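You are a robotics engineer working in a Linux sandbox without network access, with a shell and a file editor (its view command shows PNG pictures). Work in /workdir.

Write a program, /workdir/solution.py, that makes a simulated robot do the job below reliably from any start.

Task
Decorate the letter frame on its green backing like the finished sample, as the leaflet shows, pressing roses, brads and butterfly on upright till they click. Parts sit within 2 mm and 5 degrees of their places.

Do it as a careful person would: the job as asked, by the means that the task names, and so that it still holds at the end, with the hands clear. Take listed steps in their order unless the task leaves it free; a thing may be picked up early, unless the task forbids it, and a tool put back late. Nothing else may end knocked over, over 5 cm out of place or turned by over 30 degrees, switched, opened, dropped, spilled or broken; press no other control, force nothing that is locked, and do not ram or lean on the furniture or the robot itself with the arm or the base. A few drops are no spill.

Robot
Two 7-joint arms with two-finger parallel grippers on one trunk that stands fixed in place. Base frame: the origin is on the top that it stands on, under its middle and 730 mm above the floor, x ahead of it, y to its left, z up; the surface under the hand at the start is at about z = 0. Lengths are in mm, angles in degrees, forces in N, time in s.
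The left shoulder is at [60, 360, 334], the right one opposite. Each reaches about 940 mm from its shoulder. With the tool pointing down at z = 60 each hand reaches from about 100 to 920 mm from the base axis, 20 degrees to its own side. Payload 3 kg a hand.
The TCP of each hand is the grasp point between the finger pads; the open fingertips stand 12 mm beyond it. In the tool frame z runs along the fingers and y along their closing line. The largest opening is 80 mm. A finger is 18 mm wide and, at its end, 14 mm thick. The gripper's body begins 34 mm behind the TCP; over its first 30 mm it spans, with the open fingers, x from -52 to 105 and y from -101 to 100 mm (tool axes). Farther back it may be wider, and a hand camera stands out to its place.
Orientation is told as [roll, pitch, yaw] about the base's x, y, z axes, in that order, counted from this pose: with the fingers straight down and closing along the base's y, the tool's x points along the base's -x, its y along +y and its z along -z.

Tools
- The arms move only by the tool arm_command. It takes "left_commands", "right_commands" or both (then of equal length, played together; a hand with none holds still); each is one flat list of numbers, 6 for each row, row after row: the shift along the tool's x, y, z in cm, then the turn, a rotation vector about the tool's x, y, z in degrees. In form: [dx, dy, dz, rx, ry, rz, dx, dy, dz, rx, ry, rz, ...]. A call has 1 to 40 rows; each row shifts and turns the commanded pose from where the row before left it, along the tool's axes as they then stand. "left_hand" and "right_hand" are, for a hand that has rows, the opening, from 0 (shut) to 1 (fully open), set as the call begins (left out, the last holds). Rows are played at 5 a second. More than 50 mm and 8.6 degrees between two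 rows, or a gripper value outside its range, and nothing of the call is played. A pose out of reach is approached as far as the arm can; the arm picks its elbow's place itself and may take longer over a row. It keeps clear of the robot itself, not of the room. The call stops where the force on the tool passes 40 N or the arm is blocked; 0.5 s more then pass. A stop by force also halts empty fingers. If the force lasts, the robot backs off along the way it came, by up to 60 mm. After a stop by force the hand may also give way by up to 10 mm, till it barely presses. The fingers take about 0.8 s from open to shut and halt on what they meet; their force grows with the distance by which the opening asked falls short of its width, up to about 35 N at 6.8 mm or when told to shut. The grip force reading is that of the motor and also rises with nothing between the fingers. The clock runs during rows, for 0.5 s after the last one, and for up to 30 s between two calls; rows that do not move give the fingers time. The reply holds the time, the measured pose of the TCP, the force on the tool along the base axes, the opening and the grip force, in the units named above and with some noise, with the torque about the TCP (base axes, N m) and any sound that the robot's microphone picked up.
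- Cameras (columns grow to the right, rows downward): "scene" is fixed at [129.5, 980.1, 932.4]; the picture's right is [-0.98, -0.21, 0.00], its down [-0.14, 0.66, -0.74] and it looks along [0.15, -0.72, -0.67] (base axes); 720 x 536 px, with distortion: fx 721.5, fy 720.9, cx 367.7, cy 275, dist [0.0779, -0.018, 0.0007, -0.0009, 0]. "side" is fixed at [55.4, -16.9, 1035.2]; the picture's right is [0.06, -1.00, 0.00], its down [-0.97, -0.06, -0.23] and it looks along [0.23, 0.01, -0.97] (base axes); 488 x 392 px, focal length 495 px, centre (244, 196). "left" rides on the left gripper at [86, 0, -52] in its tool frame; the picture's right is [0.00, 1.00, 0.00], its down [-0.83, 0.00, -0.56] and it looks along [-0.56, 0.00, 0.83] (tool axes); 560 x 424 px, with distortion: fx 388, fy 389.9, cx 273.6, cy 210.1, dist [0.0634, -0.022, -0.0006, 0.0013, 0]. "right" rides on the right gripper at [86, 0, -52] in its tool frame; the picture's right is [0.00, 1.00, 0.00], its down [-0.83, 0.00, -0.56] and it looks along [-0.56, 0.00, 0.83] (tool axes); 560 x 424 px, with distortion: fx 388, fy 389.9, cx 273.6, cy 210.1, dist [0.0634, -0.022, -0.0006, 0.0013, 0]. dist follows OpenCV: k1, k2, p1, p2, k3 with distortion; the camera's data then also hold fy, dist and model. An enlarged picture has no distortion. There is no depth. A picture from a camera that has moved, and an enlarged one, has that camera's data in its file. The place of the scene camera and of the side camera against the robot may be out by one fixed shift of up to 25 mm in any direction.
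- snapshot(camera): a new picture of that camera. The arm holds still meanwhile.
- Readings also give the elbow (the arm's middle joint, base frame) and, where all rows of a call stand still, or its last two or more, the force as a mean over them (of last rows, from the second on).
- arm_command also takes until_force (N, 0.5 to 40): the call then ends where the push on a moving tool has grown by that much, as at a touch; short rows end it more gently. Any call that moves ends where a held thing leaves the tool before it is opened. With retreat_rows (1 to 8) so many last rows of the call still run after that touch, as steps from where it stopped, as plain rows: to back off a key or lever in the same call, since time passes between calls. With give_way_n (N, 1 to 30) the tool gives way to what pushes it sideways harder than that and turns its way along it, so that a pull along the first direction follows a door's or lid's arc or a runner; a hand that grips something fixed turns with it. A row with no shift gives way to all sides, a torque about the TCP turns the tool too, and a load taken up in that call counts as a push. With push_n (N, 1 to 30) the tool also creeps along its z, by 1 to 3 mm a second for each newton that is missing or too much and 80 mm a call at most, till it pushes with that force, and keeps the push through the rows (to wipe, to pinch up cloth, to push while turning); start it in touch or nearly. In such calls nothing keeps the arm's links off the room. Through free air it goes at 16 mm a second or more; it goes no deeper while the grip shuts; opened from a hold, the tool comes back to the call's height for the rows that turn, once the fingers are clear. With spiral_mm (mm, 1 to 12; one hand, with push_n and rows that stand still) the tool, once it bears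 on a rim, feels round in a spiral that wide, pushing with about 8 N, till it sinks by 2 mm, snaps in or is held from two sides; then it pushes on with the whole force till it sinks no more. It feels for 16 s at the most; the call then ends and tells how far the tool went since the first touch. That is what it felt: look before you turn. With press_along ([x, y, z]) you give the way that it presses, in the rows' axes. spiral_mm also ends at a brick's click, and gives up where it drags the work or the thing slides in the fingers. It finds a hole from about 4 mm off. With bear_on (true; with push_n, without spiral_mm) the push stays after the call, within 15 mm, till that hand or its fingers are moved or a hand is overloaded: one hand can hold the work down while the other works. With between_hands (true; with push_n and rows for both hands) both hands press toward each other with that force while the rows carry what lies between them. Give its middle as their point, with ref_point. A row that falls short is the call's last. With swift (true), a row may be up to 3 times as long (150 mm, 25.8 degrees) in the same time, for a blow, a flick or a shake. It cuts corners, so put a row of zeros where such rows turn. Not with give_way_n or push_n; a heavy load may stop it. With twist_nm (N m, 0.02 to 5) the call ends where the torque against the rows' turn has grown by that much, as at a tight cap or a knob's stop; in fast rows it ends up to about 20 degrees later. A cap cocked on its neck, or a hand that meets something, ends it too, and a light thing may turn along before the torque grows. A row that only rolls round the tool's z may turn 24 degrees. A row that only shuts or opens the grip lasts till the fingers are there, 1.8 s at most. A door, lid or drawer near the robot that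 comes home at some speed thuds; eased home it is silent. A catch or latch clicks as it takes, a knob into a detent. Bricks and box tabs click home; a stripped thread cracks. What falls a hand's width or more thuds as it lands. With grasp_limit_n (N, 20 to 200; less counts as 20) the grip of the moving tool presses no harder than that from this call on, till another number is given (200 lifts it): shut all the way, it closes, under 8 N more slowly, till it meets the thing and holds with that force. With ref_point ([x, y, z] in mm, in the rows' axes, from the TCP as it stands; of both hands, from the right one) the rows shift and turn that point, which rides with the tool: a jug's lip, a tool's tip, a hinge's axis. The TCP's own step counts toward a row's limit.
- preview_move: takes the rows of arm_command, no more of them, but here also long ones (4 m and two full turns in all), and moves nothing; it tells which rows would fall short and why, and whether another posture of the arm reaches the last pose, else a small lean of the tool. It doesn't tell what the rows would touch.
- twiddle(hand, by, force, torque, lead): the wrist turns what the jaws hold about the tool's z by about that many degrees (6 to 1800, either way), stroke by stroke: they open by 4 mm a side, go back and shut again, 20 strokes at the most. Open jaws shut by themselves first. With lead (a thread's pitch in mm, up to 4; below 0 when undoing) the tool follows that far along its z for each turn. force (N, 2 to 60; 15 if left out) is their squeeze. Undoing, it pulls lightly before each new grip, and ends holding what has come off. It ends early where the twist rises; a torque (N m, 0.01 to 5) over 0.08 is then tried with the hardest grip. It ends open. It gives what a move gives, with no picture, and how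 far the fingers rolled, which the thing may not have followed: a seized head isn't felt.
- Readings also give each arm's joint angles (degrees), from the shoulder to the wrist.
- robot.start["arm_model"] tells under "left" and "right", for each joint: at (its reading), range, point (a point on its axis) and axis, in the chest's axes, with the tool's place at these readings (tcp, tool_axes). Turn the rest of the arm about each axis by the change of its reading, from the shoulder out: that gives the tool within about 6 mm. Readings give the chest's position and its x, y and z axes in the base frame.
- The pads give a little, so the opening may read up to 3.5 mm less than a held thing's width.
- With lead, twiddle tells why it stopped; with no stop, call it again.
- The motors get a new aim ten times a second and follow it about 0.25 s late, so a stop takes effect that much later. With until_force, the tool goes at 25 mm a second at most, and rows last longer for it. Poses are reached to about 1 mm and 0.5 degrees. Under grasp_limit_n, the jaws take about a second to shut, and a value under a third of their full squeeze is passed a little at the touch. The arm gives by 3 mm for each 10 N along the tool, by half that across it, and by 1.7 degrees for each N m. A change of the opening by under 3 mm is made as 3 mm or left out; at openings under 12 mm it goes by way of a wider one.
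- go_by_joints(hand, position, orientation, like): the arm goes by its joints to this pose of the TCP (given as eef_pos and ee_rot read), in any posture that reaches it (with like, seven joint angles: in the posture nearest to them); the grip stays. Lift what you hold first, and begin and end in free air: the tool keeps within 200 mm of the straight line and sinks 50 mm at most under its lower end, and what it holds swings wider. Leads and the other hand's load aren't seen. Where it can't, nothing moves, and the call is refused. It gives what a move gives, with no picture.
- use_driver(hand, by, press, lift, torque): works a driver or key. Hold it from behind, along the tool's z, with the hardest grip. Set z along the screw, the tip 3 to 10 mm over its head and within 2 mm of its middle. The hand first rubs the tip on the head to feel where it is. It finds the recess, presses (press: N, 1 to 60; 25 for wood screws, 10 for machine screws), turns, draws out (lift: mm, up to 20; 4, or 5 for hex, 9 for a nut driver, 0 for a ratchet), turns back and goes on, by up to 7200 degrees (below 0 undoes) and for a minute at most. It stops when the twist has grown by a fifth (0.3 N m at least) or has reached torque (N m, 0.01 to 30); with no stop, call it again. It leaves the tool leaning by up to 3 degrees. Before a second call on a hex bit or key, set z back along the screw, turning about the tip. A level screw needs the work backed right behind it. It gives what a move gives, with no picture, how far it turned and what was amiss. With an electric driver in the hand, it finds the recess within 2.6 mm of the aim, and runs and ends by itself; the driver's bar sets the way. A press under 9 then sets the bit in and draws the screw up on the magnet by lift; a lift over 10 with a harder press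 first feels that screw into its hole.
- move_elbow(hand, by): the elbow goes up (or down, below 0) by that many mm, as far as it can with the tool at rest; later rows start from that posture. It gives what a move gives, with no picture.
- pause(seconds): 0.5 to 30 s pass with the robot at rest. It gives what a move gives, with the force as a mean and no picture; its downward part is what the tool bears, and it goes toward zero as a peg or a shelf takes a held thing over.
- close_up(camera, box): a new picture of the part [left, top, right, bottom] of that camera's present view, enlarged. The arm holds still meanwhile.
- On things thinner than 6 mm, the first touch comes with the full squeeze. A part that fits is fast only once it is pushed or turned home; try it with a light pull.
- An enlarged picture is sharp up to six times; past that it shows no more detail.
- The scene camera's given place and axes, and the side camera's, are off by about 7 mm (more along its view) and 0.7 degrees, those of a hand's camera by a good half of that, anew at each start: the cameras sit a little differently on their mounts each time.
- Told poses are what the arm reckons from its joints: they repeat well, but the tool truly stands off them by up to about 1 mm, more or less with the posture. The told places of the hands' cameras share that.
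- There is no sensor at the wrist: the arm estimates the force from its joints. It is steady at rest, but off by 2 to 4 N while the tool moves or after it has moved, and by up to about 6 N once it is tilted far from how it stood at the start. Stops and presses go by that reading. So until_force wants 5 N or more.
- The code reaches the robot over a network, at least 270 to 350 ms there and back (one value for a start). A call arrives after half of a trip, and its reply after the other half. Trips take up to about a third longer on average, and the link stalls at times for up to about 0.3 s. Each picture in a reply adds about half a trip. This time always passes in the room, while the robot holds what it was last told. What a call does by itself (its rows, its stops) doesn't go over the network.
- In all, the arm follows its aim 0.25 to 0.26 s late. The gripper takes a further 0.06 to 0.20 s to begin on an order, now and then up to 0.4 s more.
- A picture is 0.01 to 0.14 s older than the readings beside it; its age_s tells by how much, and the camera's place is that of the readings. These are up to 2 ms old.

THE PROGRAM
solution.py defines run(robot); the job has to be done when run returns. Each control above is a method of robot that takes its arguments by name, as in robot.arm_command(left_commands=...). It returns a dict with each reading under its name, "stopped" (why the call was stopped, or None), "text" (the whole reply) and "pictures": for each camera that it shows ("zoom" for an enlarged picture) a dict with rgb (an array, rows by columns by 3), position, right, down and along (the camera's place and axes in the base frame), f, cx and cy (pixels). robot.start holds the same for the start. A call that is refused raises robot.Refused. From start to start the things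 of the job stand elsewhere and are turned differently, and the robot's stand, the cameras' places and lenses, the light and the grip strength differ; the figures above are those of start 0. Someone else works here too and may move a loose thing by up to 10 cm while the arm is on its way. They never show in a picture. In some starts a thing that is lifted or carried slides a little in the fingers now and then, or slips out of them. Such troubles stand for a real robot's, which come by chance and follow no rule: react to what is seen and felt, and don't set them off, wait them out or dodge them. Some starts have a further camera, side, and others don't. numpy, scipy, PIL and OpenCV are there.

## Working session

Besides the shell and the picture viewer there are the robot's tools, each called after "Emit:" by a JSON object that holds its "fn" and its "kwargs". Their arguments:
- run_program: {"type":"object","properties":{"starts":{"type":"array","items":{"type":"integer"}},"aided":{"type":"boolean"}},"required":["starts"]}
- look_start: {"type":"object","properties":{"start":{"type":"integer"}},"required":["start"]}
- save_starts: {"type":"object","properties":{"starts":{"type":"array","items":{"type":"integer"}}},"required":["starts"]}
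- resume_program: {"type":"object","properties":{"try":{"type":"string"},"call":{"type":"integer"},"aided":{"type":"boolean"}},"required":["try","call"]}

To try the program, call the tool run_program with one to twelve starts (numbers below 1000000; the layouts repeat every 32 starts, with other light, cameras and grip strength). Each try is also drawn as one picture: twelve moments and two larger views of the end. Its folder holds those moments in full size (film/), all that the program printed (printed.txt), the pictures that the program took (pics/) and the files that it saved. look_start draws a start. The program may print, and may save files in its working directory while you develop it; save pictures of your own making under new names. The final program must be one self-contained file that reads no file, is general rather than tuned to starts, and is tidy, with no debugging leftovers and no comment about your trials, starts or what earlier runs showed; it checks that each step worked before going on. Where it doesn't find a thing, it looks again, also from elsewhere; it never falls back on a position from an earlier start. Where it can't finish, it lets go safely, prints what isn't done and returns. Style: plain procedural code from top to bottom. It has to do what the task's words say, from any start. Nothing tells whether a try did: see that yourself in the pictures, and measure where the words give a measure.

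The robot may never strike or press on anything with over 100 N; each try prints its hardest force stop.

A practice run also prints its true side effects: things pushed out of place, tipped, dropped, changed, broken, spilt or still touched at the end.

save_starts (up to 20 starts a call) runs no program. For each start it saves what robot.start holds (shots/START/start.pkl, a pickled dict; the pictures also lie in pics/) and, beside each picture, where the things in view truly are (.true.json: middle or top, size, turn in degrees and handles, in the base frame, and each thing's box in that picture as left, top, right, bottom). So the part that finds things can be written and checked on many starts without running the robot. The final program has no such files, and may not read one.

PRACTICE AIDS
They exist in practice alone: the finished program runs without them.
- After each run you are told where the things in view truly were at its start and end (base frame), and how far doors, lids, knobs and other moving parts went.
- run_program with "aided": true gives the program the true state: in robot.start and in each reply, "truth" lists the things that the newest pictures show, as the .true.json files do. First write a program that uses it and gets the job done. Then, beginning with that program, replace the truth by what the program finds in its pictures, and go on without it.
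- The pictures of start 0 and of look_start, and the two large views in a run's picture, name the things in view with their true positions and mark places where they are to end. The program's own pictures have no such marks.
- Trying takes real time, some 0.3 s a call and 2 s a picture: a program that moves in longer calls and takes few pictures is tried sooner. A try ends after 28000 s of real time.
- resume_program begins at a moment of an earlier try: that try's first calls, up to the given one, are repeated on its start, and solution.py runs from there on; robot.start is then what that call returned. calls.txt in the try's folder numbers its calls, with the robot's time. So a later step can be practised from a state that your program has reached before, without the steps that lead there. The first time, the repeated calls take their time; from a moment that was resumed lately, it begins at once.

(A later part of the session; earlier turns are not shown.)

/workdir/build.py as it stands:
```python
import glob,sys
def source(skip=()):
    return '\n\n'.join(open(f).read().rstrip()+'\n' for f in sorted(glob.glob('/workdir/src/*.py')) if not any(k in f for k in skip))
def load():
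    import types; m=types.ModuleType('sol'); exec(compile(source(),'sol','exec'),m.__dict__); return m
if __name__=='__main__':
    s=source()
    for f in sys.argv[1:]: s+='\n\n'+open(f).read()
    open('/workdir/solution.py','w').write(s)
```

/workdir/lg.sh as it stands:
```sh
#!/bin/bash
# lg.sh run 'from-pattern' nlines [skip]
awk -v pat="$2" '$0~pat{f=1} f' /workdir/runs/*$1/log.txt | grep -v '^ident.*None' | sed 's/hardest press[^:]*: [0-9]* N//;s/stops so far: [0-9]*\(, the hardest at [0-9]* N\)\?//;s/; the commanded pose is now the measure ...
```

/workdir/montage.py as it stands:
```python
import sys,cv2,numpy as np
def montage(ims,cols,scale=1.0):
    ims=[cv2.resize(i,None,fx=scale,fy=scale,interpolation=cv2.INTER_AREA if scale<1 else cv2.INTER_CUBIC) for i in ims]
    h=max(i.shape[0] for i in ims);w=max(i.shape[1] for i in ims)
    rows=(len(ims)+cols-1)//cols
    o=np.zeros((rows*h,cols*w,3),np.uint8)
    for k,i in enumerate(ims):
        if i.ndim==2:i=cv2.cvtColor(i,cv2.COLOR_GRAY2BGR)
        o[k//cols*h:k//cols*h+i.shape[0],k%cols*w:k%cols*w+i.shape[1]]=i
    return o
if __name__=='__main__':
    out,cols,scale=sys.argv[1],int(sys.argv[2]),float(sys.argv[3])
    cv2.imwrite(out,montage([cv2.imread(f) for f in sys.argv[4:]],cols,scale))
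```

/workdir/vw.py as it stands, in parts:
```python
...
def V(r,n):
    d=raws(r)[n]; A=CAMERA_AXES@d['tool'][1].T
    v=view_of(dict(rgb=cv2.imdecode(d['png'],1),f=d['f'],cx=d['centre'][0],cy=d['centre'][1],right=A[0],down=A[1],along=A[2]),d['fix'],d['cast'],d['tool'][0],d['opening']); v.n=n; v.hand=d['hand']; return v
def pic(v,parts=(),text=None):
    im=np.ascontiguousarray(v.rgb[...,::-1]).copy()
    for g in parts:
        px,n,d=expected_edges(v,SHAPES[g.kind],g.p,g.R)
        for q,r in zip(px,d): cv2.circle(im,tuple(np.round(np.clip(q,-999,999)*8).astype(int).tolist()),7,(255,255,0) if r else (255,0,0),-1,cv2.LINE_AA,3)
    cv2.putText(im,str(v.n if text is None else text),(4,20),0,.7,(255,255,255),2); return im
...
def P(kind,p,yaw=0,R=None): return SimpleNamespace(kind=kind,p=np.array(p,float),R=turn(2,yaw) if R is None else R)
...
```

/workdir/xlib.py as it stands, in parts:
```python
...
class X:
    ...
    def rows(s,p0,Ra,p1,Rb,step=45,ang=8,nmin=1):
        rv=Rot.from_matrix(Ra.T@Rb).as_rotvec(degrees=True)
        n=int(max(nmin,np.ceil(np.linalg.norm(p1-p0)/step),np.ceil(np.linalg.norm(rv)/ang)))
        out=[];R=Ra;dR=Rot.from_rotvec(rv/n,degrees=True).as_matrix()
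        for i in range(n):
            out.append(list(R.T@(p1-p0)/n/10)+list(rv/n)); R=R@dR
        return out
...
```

```bash
cd /workdir; W=210 ./lg.sh 017_start74 'SEAT long swirl' 50 | grep -vE 'go_|^base' | sed "s/stopped in row.*changed by.*/TOUCH/" | grep -E 'until|hold|measure|goal|Setback|SEAT|limit|ident|spiral'; echo; W=210 ./lg.sh 017_start74 'SEAT butterfly' 150 | awk '/SEAT collar .-60/{print;exit}1' | sed "s/stopped in row.*changed by.*/TOUCH/" | grep -E "until|hold|measure|goal|Setback|SEAT|_hand': 0.5[45]|spiral|settle"
```

```text
SEAT long swirl [65,-60,8] t 241.8 real 349 cpu 49 call 148 OK [-0.56,0.12,0.3] yaw -0.7 tilt 0.8 [0.5,0.6,0.7] s0.86 
ident 68 1 [415,-170,6] letter [414.9,-169.4,6.5] yaw -97.9 tilt 1.0 m215 s0.86 o0.01
measure [68, 69] letter [414.8,-169.6,6] yaw -98.0 tilt 0.2 s0.81 moved [-0.15,-0.38,-0.5] [-1.7,-0,-0.1]
 [154] t251.8 arm r [418.9,-170.2,27.3] [0,0.1,-7.8] F[-2.2,0.8,2.3] o54.8/0.1 {'until_force': 8, 'right_hand': 0.68} 
 [155] t254.4 arm r [418.9,-170.2,27.5] [0,0.1,-7.8] F[-2,1,2.5] o45.1/24.4 {'grasp_limit_n': 25, 'right_hand': 0.0} 
hold 70 letter shift [0.01,-0.08,0.02] turn [0.1,-0.2,-0] s0.85 at [3.9,-0.1,21.4] axis [0.005,0.001,-1]
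hold 73 letter shift [-0.02,-0.01,0.08] turn [0,0,0] s0.85 at [3.9,-0.1,21.5] axis [0.004,0.001,-1]
goal [355.2,-3.9,35.9]
 [164] t267.3 arm r [355.7,-3.6,37] [0.1,0.3,0.4] F[-2.6,0,7.3] o44.4/22.3 {'until_force': 8.0} 
measure [74, 75] letter [350.9,-3.4,16.7] yaw -88.8 tilt 4.2 s0.70 moved [-0.59,0.16,1.21] [-0.3,-4.3,1]
Setback: the letter does not sit on its pegs
ident 76 1 [350,-3,14] letter [354.6,-3,13.2] yaw -88.7 tilt 1.4 m108 s0.57 o0.04
measure [76, 77] letter [350.7,-3.3,16.8] yaw -88.8 tilt 4.0 s0.74 moved [0.16,-0.57,-0.84] [-2.3,-0,-0.4]
 [176] t285.1 arm r [353.2,-3.1,37.7] [-0.3,-3.9,1.2] F[0.3,1.1,2.7] o54.4/0.0 {'until_force': 8, 'right_hand': 0.68} 
 [177] t287.7 arm r [353,-3.1,37.7] [-0.3,-3.9,1.3] F[0.2,1,2.8] o45.1/24.7 {'grasp_limit_n': 25, 'right_hand': 0.0} 
hold 78 letter shift [0.37,-0.01,0.16] turn [-0.1,-0.1,-0.1] s0.78 at [3.8,0,20.8] axis [0.005,-0.002,-1]
hold 81 letter shift [-0,0.02,0.15] turn [0,0,-0.1] s0.83 at [3.8,0,20.9] axis [0.004,-0.001,-1]
goal [355.2,-3.9,35.3]
 [186] t300.0 arm r [355.9,-4,39] [-0.1,0.3,-0.1] F[-0.4,1.1,0.9] o44.8/23.1 {'until_force': 8.0} TOUCH
 [187] t307.7 arm r [359.1,-5.7,33.6] [0.1,1.1,0.1] F[-0.1,-0.3,2.3] o43.3/24.4 {'push_n': 9, 'spiral_mm': 3.5} the right tool went since the first touch: [3, -2.1, -2.6] stopped in row 10 (right hand): it sank

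SEAT butterfly [0,81,8] t 480.7 real 867 cpu 60 call 289 OK [-0.36,1.47,-0.97] yaw -0.1 tilt 1.2 [1.6,1.4,0.1] s0.76 
measure [108, 109] collar [194.7,-294.7,6] yaw 29.9 tilt 1.2 s0.82 moved [-0.42,-0.31,-0.71] [-0.3,0.8,-0.1]
 [295] t493.3 arm r [198.8,-291.3,24.1] [-0.1,55.2,11.6] F[-1,5.1,0.8] o58.1/0.1 {'until_force': 8, 'right_hand': 0.72} 
 [296] t495.0 arm r [199,-291.1,24.5] [-0.2,55.1,11.6] F[-1.3,5,0.7] o42.5/0.1 {'right_hand': 0.54} stopped in row 3 (right hand): the held thing left the tool STOP
Setback: the fingers did not close on the collar as they should
measure [110, 111] collar [195.7,-296.4,4.9] yaw 29.5 tilt 1.2 s0.77 moved [-0.2,-0.53,-1.52] [-0.6,0.1,0.1]
 [304] t511.2 arm r [199.8,-296.4,21.8] [0.2,46.3,47.5] F[-2.2,2.9,-0.2] o57.7/0.0 {'until_force': 8, 'right_hand': 0.72} 
 [305] t513.0 arm r [199.8,-296.4,21.8] [0.2,46.3,47.5] F[-2.3,2.9,-0.1] o44.8/3.2 {'right_hand': 0.54} 
hold 112 collar shift [-0.05,0.69,0.25] turn [-6.3,-3.9,-7.5] s0.68 at [-10.6,3.8,13.6] axis [0.744,-0.168,-0.647]
hold 113 collar shift [-0.02,0.02,0.04] turn [-0.2,0.2,0.2] s0.69 at [-10.6,3.9,13.6] axis [0.742,-0.167,-0.649]
 [313] t527.6 arm r [280.3,-264.3,26.9] [-0.3,48.6,0.1] F[-3.4,1,4.5] o44.8/3.7 {'until_force': 8.0} 
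measure [114, 115] collar [276.6,-261.5,5.6] yaw 54.0 tilt 0.7 s0.90 moved [-0.18,-0.19,-0.85] [-0.3,0.1,-0]
settle collar [276.6,-261.4,5.7] yaw 53.9 tilt 0.0
 [323] t547.6 arm l [279.4,-262.3,19.8] [0.1,0,-108.1] F[1.2,-0.7,1.6] o57.4/0.0 {'until_force': 8, 'left_hand': 0.72} 
 [324] t549.4 arm l [279.4,-262.2,19.7] [0.1,0,-108.1] F[1,-0.7,1.7] o44.4/3.7 {'left_hand': 0.54} 
hold 116 collar shift [-0.15,-0.09,-0.02] turn [-0.2,-0,-1.3] s0.65 at [-0.2,-2.6,13.8] axis [0.001,-0.002,-1]
hold 119 collar shift [-0.05,-0.05,0] turn [-0,-0.1,0.2] s0.60 at [-0.3,-2.6,13.8] axis [0.002,-0.003,-1]
goal [394.6,-64.3,36.9]
 [333] t563.0 arm l [394.8,-64.9,37.6] [0.2,-0.1,-36] F[0.6,0.8,4.2] o44.8/4.0 {'until_force': 8.0} 
measure [120, 121] collar [393.6,-67.2,23.6] yaw 124.8 tilt 1.9 s0.83 moved [0.11,0.02,-0.01] [-0.8,2.1,-2.3]
SEAT collar [60,40,8] t 569.1 real 1019 cpu 67 call 338 OK [0.63,0.37,0.71] yaw -2.6 tilt 1.9 [0.8,1.6,2.6] s0.83 
measure [122, 123] collar [251.5,129.2,5.3] yaw 23.7 tilt 1.5 s0.87 moved [-0.31,0.43,-1.49] [0.4,0.3,-0]
settle collar [251.7,128.8,5.6] yaw 23.7 tilt 0.0
 [345] t582.5 arm r [254.5,130.1,19.1] [0,-0.2,113.7] F[-0.1,-0.9,1.9] o57.7/0.1 {'until_force': 8, 'right_hand': 0.72} 
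 [346] t584.4 arm r [254.5,130.1,19.2] [0,-0.2,113.7] F[0,-0.8,2] o44.8/3.7 {'right_hand': 0.54} 
hold 124 collar shift [-0.12,0,-0.04] turn [-0.1,-0.2,0.8] s0.64 at [0.1,2.5,13.5] axis [-0.001,-0.002,-1]
hold 127 collar shift [-0.02,-0.03,0.01] turn [0.1,-0,0.2] s0.63 at [0,2.5,13.5] axis [0,0,-1]
goal [327.7,53.3,36.6]
 [355] t597.6 arm r [327.7,53.5,37.7] [-0.5,-0.2,73] F[0.7,1.9,1.7] o47.4/15.7 {'until_force': 8.0} TOUCH
measure [128, 129] collar [324.4,53.8,27.4] yaw -19.4 tilt 1.8 s0.84 moved [-0.83,-0.47,3.29] [0.7,2.5,-1.4]
Setback: the collar does not sit on its pegs
measure [130, 131] collar [324.5,54.1,27] yaw -19.3 tilt 2.1 s0.84 moved [-0.12,0.09,-0.32] [-0.3,0.2,0]
 [367] t614.2 arm r [327.6,52.9,41.4] [2.3,0.1,70.6] F[-0.9,-0.1,0.8] o57.4/0.1 {'until_force': 8, 'right_hand': 0.72} 
 [368] t616.1 arm r [327.6,52.8,41.4] [2.3,0.1,70.6] F[-1.2,-0.3,1] o44.4/4.0 {'right_hand': 0.54} 
hold 132 collar shift [-0.26,-0.04,-0.05] turn [0,0.6,1.2] s0.54 at [-0.4,2.5,14.4] axis [-0.008,0,-1]
hold 135 collar shift [-0.11,-0,-0.01] turn [0.2,0.2,0.9] s0.60 at [-0.5,2.5,14.3] axis [-0.012,0.004,-1]
goal [327.1,54.2,37.6]
 [377] t628.2 arm r [326.6,54.8,36.1] [0.2,-1.1,73.8] F[0.1,2.3,1.1] o44.4/3.5 {'until_force': 8.0} 
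measure [136, 137] collar [324.2,56.6,21.5] yaw -17.4 tilt 0.8 s0.85 moved [-0.01,0.31,-0.2] [0.7,0,0.7]
SEAT collar [-60,-26,8] t 634.0 real 1170 cpu 70 call 382 OK [-0.9,-0.58,-1.67] yaw 0.9 tilt 0.8 [1,2.2,0.9] s0.85 
```

```bash
cd /workdir; grep -E '^base|^CAL|SEAT|^goal' runs/017_start74/log.txt | cut -c1-120 | sed 's/real.*OK//' | awk '/SEAT pearl/{exit}1'
```

```text
CAL left [-1.29 -5.69  1.22  0.24 -0.31  0.11] [ 0.    0.   -0.14] [ 0.1  -0.09] [350.17  -4.56  14.  ]
CAL right [-1.01  1.88 -5.04  0.2   0.05 -0.01] [-0.21  0.07 -0.09] [-0.02 -0.01] [350.17  -4.56  14.  ]
base [46] backing [350.08,-4.17,13.96] -90.04 moved [-0.08,0.39,-0.04] s0.82
base [46, 47] backing [350.13,-4.24,13.82] -90.05 moved [0.05,-0.08,-0.14] s0.72
goal [354.2,55.7,26.9]
base [49, 50] backing [351.0,-3.85,13.89] -89.97 moved [0.87,0.39,0.07] s0.60
SEAT frame [0.0,0.0,0.0] t 155.1  [-0.02,-0.93,-0.7] yaw 0.1 tilt 0.0 [0.9,1.5,0.1] s0.86 
base [54] frame [349.97,-3.53,13.73] -89.87 moved [-0.1,0.31,0.54] s0.90
base [54, 55] frame [349.83,-3.55,13.7] -89.91 moved [-0.13,-0.02,-0.03] s0.90
goal [431.6,61.6,36.9]
SEAT curled swirl [-65.0,70.0,8.0] t 193.1  [-0.01,0.01,-0.06] yaw 0.2 tilt 0.5 [0.0,0.2,0.2]
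base [63] frame [350.01,-4.23,13.9] -89.88 moved [0.18,-0.68,0.2] s0.91
base [63, 64] frame [350.08,-4.22,13.89] -89.89 moved [0.07,0.01,-0.02] s0.92
goal [290.5,-77.6,37.6]
SEAT long swirl [65.0,-60.0,8.0] t 241.8  [-0.56,0.12,0.3] yaw -0.7 tilt 0.8 [0.5,0.6,0.7] s0
base [71] frame [349.7,-3.75,13.67] -89.88 moved [-0.38,0.47,-0.22] s0.93
base [71, 72] frame [350.07,-3.87,13.63] -89.92 moved [0.37,-0.12,-0.04] s0.90
goal [355.2,-3.9,35.9]
base [79] frame [349.63,-3.75,13.8] -89.88 moved [-0.44,0.12,0.17] s0.94
base [79, 80] frame [350.12,-3.84,13.63] -89.91 moved [0.48,-0.09,-0.17] s0.90
goal [355.2,-3.9,35.3]
SEAT letter [0.0,0.0,0.0] t 313.8  [1.61,-0.92,-0.08] yaw 0.1 tilt 1.1 [2.0,1.0,0.1] s0.78 
base [103] frame [350.01,-6.12,16.86] -89.89 moved [-0.1,-2.28,3.22] s0.71
base [103, 104] frame [350.42,-5.76,15.84] -89.79 moved [0.41,0.36,-1.02] s0.71
goal [430.7,-5.9,42.5]
SEAT butterfly [0.0,81.0,8.0] t 480.7  [-0.36,1.47,-0.97] yaw -0.1 tilt 1.2 [1.6,1.4,0.1] s0.
base [117] frame [351.93,-7.38,14.68] -88.68 moved [1.51,-1.62,-1.15] s0.79
base [117, 118] frame [351.84,-7.47,15.01] -88.63 moved [-0.09,-0.09,0.33] s0.68
goal [394.6,-64.3,36.9]
SEAT collar [60.0,40.0,8.0] t 569.1  [0.63,0.37,0.71] yaw -2.6 tilt 1.9 [0.8,1.6,2.6] s0.83 
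base [125] frame [351.53,-5.93,14.4] -89.4 moved [-0.32,1.54,-0.61] s0.64
base [125, 126] frame [351.29,-5.76,14.88] -89.87 moved [-0.24,0.18,0.48] s0.62
goal [327.7,53.3,36.6]
base [133] frame [350.41,-4.55,14.65] -90.1 moved [-0.88,1.2,-0.23] s0.60
base [133, 134] frame [350.43,-4.42,14.99] -90.35 moved [0.02,0.13,0.34] s0.61
goal [327.1,54.2,37.6]
SEAT collar [-60.0,-26.0,8.0] t 634.0  [-0.9,-0.58,-1.67] yaw 0.9 tilt 0.8 [1.0,2.2,0.9] s0.
base [141] frame [350.46,-4.75,14.06] -90.07 moved [0.02,-0.33,-0.93] s0.92
base [141, 142] frame [350.42,-4.73,14.09] -90.11 moved [-0.03,0.02,0.03] s0.89
goal [428.9,-74.9,36.3]
```

```bash
cd /workdir; cat > /tmp/a.py <<'E'
import sys; sys.path.insert(0,'/workdir')
from vw import *
r='017_start74'
ims=[]
for n,p,yaw in ((103,[350.01,-6.12,16.86],-89.89),(104,[350.42,-5.76,15.84],-89.79),(117,[351.93,-7.38,14.68],-88.68),(118,[351.84,-7.47,15.01],-88.63),(125,[351.53,-5.93,14.4],-89.4),(126,[351.29,-5.76,14.88],-89.87)):
    ims.append(pic(V(r,n),[P('frame',p,yaw)]))
cv2.imwrite('v/a.png',montage(ims,3,1))
E
python3 /tmp/a.py
```

```text
(no output)
```

View /workdir/v/a.png

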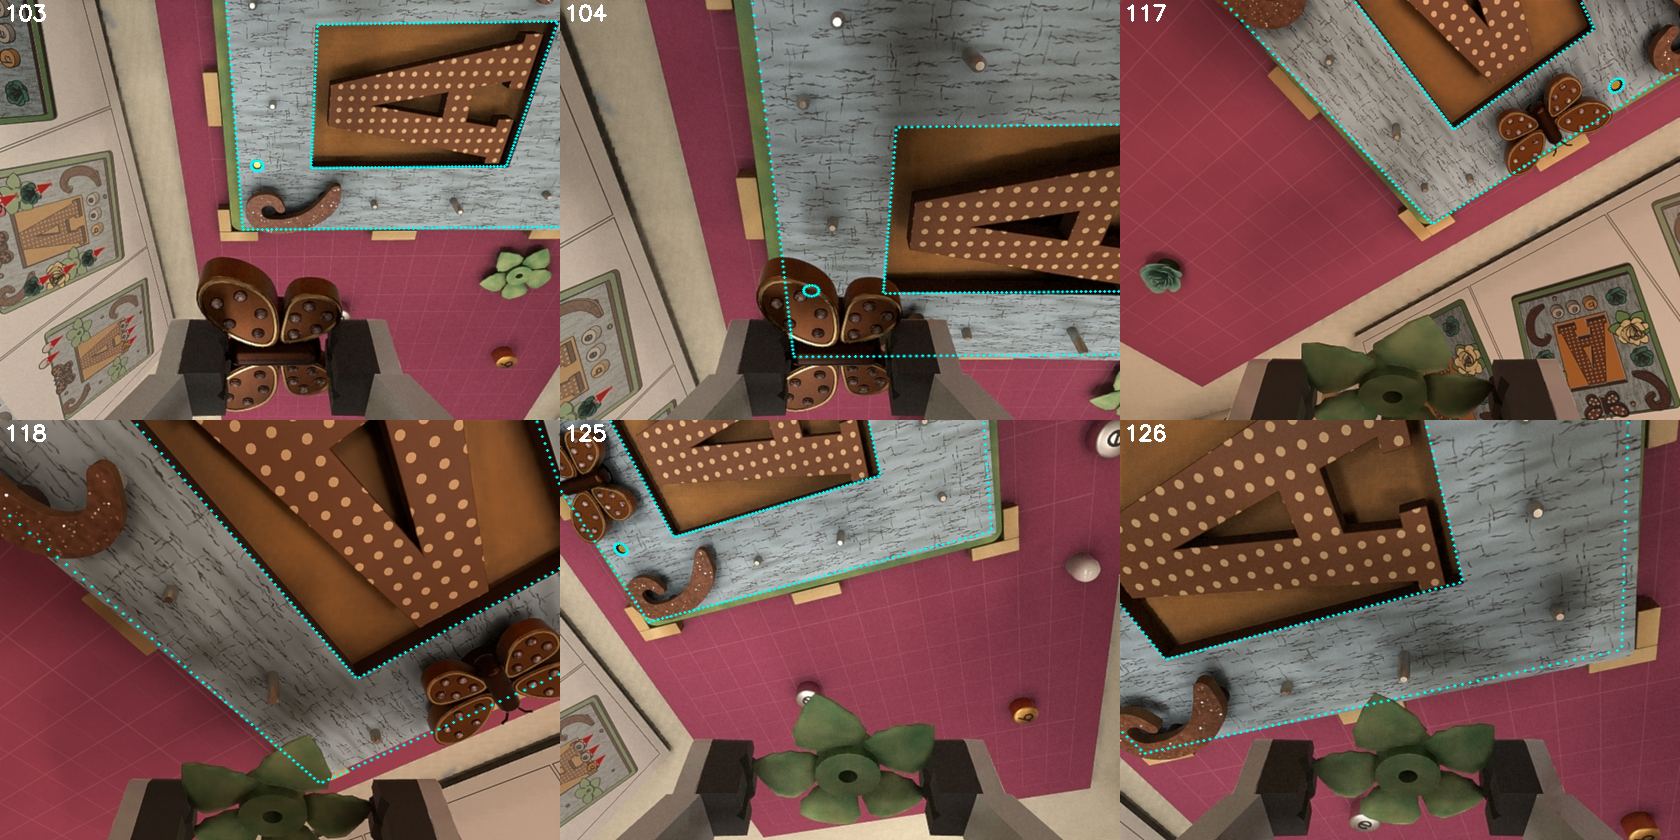

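```bash
cd /workdir
for s in 74 96 101; do echo == $s; awk '/^measure/{m=$0; sub(/.*yaw/,"yaw",m); sub(/moved.*/,"",m); line=line " | " m} /^settle/{s=$0; sub(/.*yaw/,"",s); sub(/tilt.*/,"",s); line=line "->" s} /^hold/{h=$0; sub(/.*turn \[[^,]*,[^,]*,/,"",h); sub(/\]/,"",h); sub(/ at.*/,"",h); line=line " | h" $2 " " h} /^SEAT/{if($2!="frame") print $2,$3,line; line=""}' runs/017_start$s/log.txt | grep -E '^(brass|steel|collar|teal|pink|butter)' | cut -c1-260; done
```

```text
== 74
butterfly [0.0,81.0,8.0]  | yaw 71.7 tilt 2.1 s0.81  | h86 -1.5 s0.80 | h87 -0.2 s0.87 | yaw 3.1 tilt 0.9 s0.80 -> 3.1  | h90 0.2 s0.79 | h91 -0.7 s0.83 | yaw 0.1 tilt 1.0 s0.82 -> 0.1  | h94 0.2 s0.79 | h95 0.7 s0.80 | yaw -30.0 tilt 0.8 s0.83 -> -30.0  | h98
collar [60.0,40.0,8.0]  | yaw 29.9 tilt 1.2 s0.82  | yaw 29.5 tilt 1.2 s0.77  | h112 -7.5 s0.68 | h113 0.2 s0.69 | yaw 54.0 tilt 0.7 s0.90 -> 53.9  | h116 -1.3 s0.65 | h119 0.2 s0.60 | yaw 124.8 tilt 1.9 s0.83 
collar [-60.0,-26.0,8.0]  | yaw 23.7 tilt 1.5 s0.87 -> 23.7  | h124 0.8 s0.64 | h127 0.2 s0.63 | yaw -19.4 tilt 1.8 s0.84  | yaw -19.3 tilt 2.1 s0.84  | h132 1.2 s0.54 | h135 0.9 s0.60 | yaw -17.4 tilt 0.8 s0.85 
brass brad  | yaw -120.4 tilt 0.3 s0.87 -> -120.7  | h156 -0.2 s0.78 | h159 0.1 s0.82 | yaw -90.4 tilt 0.0 s0.89  | yaw -90.4 tilt 0.0 s0.90 
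steel brad  | yaw -110.3 tilt 4.1 s0.80 -> -105.5  | h167 -0.7 s0.84 | h170 0.6 s0.86 | yaw -90.5 tilt 1.1 s0.79  | yaw -88.8 tilt 2.2 s0.74 
steel brad  | yaw 129.3 tilt 0.6 s0.75 -> 131.5  | h177 -1.3 s0.86 | h180 0.1 s0.89 | yaw -91.3 tilt 1.5 s0.80  | yaw -90.3 tilt 2.3 s0.73 
teal rose  | yaw -92.6 tilt 0.7 s0.90  | h187 0.9 s0.82 | h190 -1.0 s0.78 | yaw -90.5 tilt 0.1 s0.80 
teal rose  | yaw -59.9 tilt 0.8 s0.92 -> -59.8  | h195 0.1 s0.87 | h198 -0.4 s0.87 | yaw -90.4 tilt 0.0 s0.84 
teal rose  | yaw 24.6 tilt 1.0 s0.86 -> 24.6  | h203 -0.2 s0.85 | h206 0.6 s0.87 | yaw -90.5 tilt 0.9 s0.80 
pink rose  | yaw 41.9 tilt 1.3 s0.83  | h211 0.8 s0.75 | h214 -1.0 s0.66 | yaw -76.3 tilt 25.0 s0.15 
== 96
butterfly [0.0,81.0,8.0]  | yaw 80.0 tilt 1.1 s0.82 -> 79.9  | h88 -0.2 s0.78 | h89 -0.0 s0.82 | yaw 89.6 tilt 1.0 s0.76 -> 89.5  | h92 -0.1 s0.76 | h93 -0.3 s0.82 | yaw 90.0 tilt 1.6 s0.78 -> 89.8  | h96 -0.1 s0.78 | h97 -0.3 s0.83 | yaw 89.7 tilt 0.8 s0.79 -
collar [60.0,40.0,8.0]  | yaw 48.1 tilt 2.0 s0.79 -> 48.2  | h112 -1.4 s0.61 | h115 0.5 s0.52 | yaw 51.7 tilt 0.6 s0.72 
collar [-60.0,-26.0,8.0]  | yaw 51.2 tilt 1.2 s0.88 -> 51.1  | h120 -1.6 s0.58 | h123 -0.3 s0.57 | yaw 51.1 tilt 1.7 s0.77 
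brass brad  | yaw 156.6 tilt 0.6 s0.89 -> 156.6  | h145 -0.1 s0.88 | h148 0.4 s0.87 | yaw -90.4 tilt 0.4 s0.88 
steel brad  | yaw 173.9 tilt 0.2 s0.82 -> 173.1  | h153 -3.7 s0.83 | h156 2.8 s0.89 | yaw -98.2 tilt 12.3 s0.48 
steel brad  | yaw -63.9 tilt 1.7 s0.89  | h161 -1.9 s0.87 | h162 0.6 s0.84 | yaw -74.9 tilt 0.4 s0.77 -> -73.4  | h165 -0.6 s0.85 | h168 -0.1 s0.89 | yaw -91.9 tilt 3.2 s0.68 
teal rose  | yaw -14.7 tilt 1.6 s0.86 -> -14.8  | h173 -1.3 s0.79 | h176 0.1 s0.78 | yaw -90.8 tilt 0.0 s0.71 
teal rose  | yaw 134.9 tilt 11.1 s0.67  | h181 -0.1 s0.80 | h182 0.2 s0.84 | yaw 120.0 tilt 1.4 s0.90 -> 120.1  | h185 -0.7 s0.76 | h188 0.3 s0.77 | yaw -90.7 tilt 0.8 s0.74 
teal rose  | yaw 83.5 tilt 2.7 s0.81 -> 83.6  | h193 -0.2 s0.72 | h196 0.6 s0.78 | yaw -90.2 tilt 0.8 s0.77 
pink rose  | yaw -90.1 tilt 0.8 s0.79 -> -90.2  | h201 1.0 s0.59 | h204 -0.3 s0.60 | yaw -90.0 tilt 0.9 s0.74 
== 101
butterfly [0.0,81.0,8.0]  | yaw -96.7 tilt 0.8 s0.80  | h75 -1.2 s0.80 | h76 2.3 s0.79 | yaw -90.3 tilt 1.6 s0.79 -> -90.1  | h79 -0.9 s0.77 | h80 -0.2 s0.79 | yaw -59.1 tilt 1.7 s0.76 -> -58.8  | h83 -0.3 s0.79 | h84 -0.3 s0.81 | yaw -59.1 tilt 1.1 s0.79 -> -
collar [60.0,40.0,8.0]  | yaw 40.6 tilt 1.3 s0.90 -> 40.6  | h95 -0.9 s0.67 | h98 0.1 s0.64 | yaw 52.8 tilt 1.4 s0.81 
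collar [-60.0,-26.0,8.0]  | yaw 34.3 tilt 0.9 s0.92 -> 34.3  | h103 4.0 s0.55 | h106 0.8 s0.60 | yaw -15.4 tilt 1.4 s0.73 
brass brad  | yaw -1.1 tilt 0.1 s0.91  | h137 0.4 s0.85 | h140 0.8 s0.87 | yaw -88.6 tilt 0.9 s0.85 
steel brad  | yaw -88.2 tilt 6.2 s0.68 -> -88.8  | h145 -1.2 s0.81 | h148 0.1 s0.84 | yaw -96.1 tilt 0.0 s0.85 
steel brad  | yaw 95.6 tilt 24.3 s0.65  | yaw -39.5 tilt 30.9 s0.89  | yaw -39.8 tilt 30.3 s0.76  | yaw -36.1 tilt 30.5 s0.89  | h161 -0.8 s0.90 | h162 0.8 s0.91 | yaw -64.1 tilt 6.4 s0.74 -> -60.4  | h165 0.4 s0.81 | h168 0.0 s0.88 | yaw -91.1 tilt 1.7 s0.78 
```

```bash
cd /workdir; grep -h '^plan butterfly' runs/017_start{74,96}/log.txt | awk 'NR%3==0'; cat t7.py; sed -n '/^WINGS/,/^[A-Z_]* =/p' src/40_tables.py | cut -c1-200
```

```text
plan butterfly left [262.1,343.0,25.5] yaw 74 lean 54 w 26.5 cost 16.6 STAGE
plan butterfly left [293.6,295.7,26.9] yaw 3 lean 45 w 26.5 cost 20.4 STAGE
plan butterfly left [337.8,295.0,26.9] yaw 0 lean 45 w 26.5 cost 26.2 STAGE
plan butterfly left [366.7,294.9,26.6] yaw -30 lean 45 w 26.5 cost 32.2 STAGE
plan butterfly right [364.9,280.5,24.3] yaw 151 lean 0 w 26.5 cost 32.0 direct
plan butterfly right [334.9,165.1,24.7] yaw 80 lean 0 w 26.5 cost 14.5 STAGE
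plan butterfly right [351.3,175.1,24.1] yaw 89 lean 0 w 26.5 cost 20.5 STAGE
plan butterfly right [366.4,175.0,25.0] yaw 90 lean 0 w 26.5 cost 26.5 STAGE
plan butterfly right [381.5,189.6,24.8] yaw 90 lean 0 w 26.5 cost 32.5 STAGE
plan butterfly right [411.3,204.8,23.9] yaw -90 lean 0 w 26.5 cost 32.5 direct
from inst import *
import json,time,sys
YB=json.load(open('yb.json'))
def lean_of(R): return np.degrees(np.arctan2(R[2,0],-R[2,2]))
def mkjob(s):
    job=SimpleNamespace(backing=SimpleNamespace(kind='backing',p=np.array([350.,YB[s],14]),R=turn(2,-90)),fixed_cameras=[],load={h:NO_LOAD for h in HANDS},calibrated=list(HANDS),hand='left',failures=[],loose=[],
      seats=[SimpleNamespace(kind=k,base=b,place=np.array(p,float),rise=r,part=None,detours=0) for k,b,p,r in DESIGN],now={h+'_joint angles':REST for h in HANDS})
    for t in json.load(open(f'shots/{s}/pics/000_scene.true.json'))['things']:
        if t['name'] not in KIND: continue
        p,R=origin(t); k=KIND[t['name']]
        if t['tilt']>13 and KINDS[k].waist:
            R=turn(2,np.random.uniform(0,360))@turn(0,t['tilt']); c=np.array(t['centre'],float); p=resting(SH[k],R,grounded(job,c))
        elif t['tilt']>0: p[2]=level_at(job,p[None],8)[0]
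        job.loose.append(SimpleNamespace(kind=k,p=p,R=R,merit=50,tilt=t['tilt']))
    return job
if __name__=='__main__':
  np.random.seed(0); T=[]
  for s in range(int(sys.argv[1]),int(sys.argv[2])):
    job=mkjob(s)
    for seat in job.seats:
        c=[p for p in job.loose if p.kind==seat.kind]
        if c:
            part=c[0]; r=min(norm(part.p[:2]-[60,y]) for y in (356.4,-356.4)); t=time.time()
            try:
                pl=best_plan(job,part,seat); T.append(time.time()-t)
                if pl.cost>14 and not 35<pl.cost<50: print(s,part.kind,part.p.round().tolist(),'r',round(r),'tilt',part.tilt,pl.hand[0],'cost',round(pl.cost),'lean',round(lean_of(pl.R)),'direct' if pl.turns is not None else 'stage')
                if pl.turns is None: T.append(-1)
            except Setback as e: print(s,part.kind,part.p.round(),'r',round(r),'FAIL')
            forget(job,part)
        p,R=seat_pose(job,seat); seat.part=SimpleNamespace(kind=seat.kind,p=p,R=R)
  T=np.array(T); print('staged',(T<0).sum(),'time',T[T>0].mean(),T.max())
WINGS = [
         (3.4, 2.2, 6.1, 8.1, 12.8, 14.7, 20.2, 17.3, 25.8, 15.3, 26.9, 11.6, 23.2, 4.1, 15.9, -0.2, 7.9, -0.8, 4.2, 0.2),
         (3.3, -3.1, 5.1, -9, 9.2, -14.6, 14, -16, 18.9, -13.2, 20.2, -8.8, 18.8, -4.5, 12.9, -2.7, 7.4, -1.5, 4.3, -2)]
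LEAF = [(8.3, 3.1, 5.5), (10, 6.7, 6.5), (15.1, 9.3, 8.2), (19.8, 8.2, 8.2), (24, 4.5, 6.7), (26.8, 0.3, 5.6)]
```

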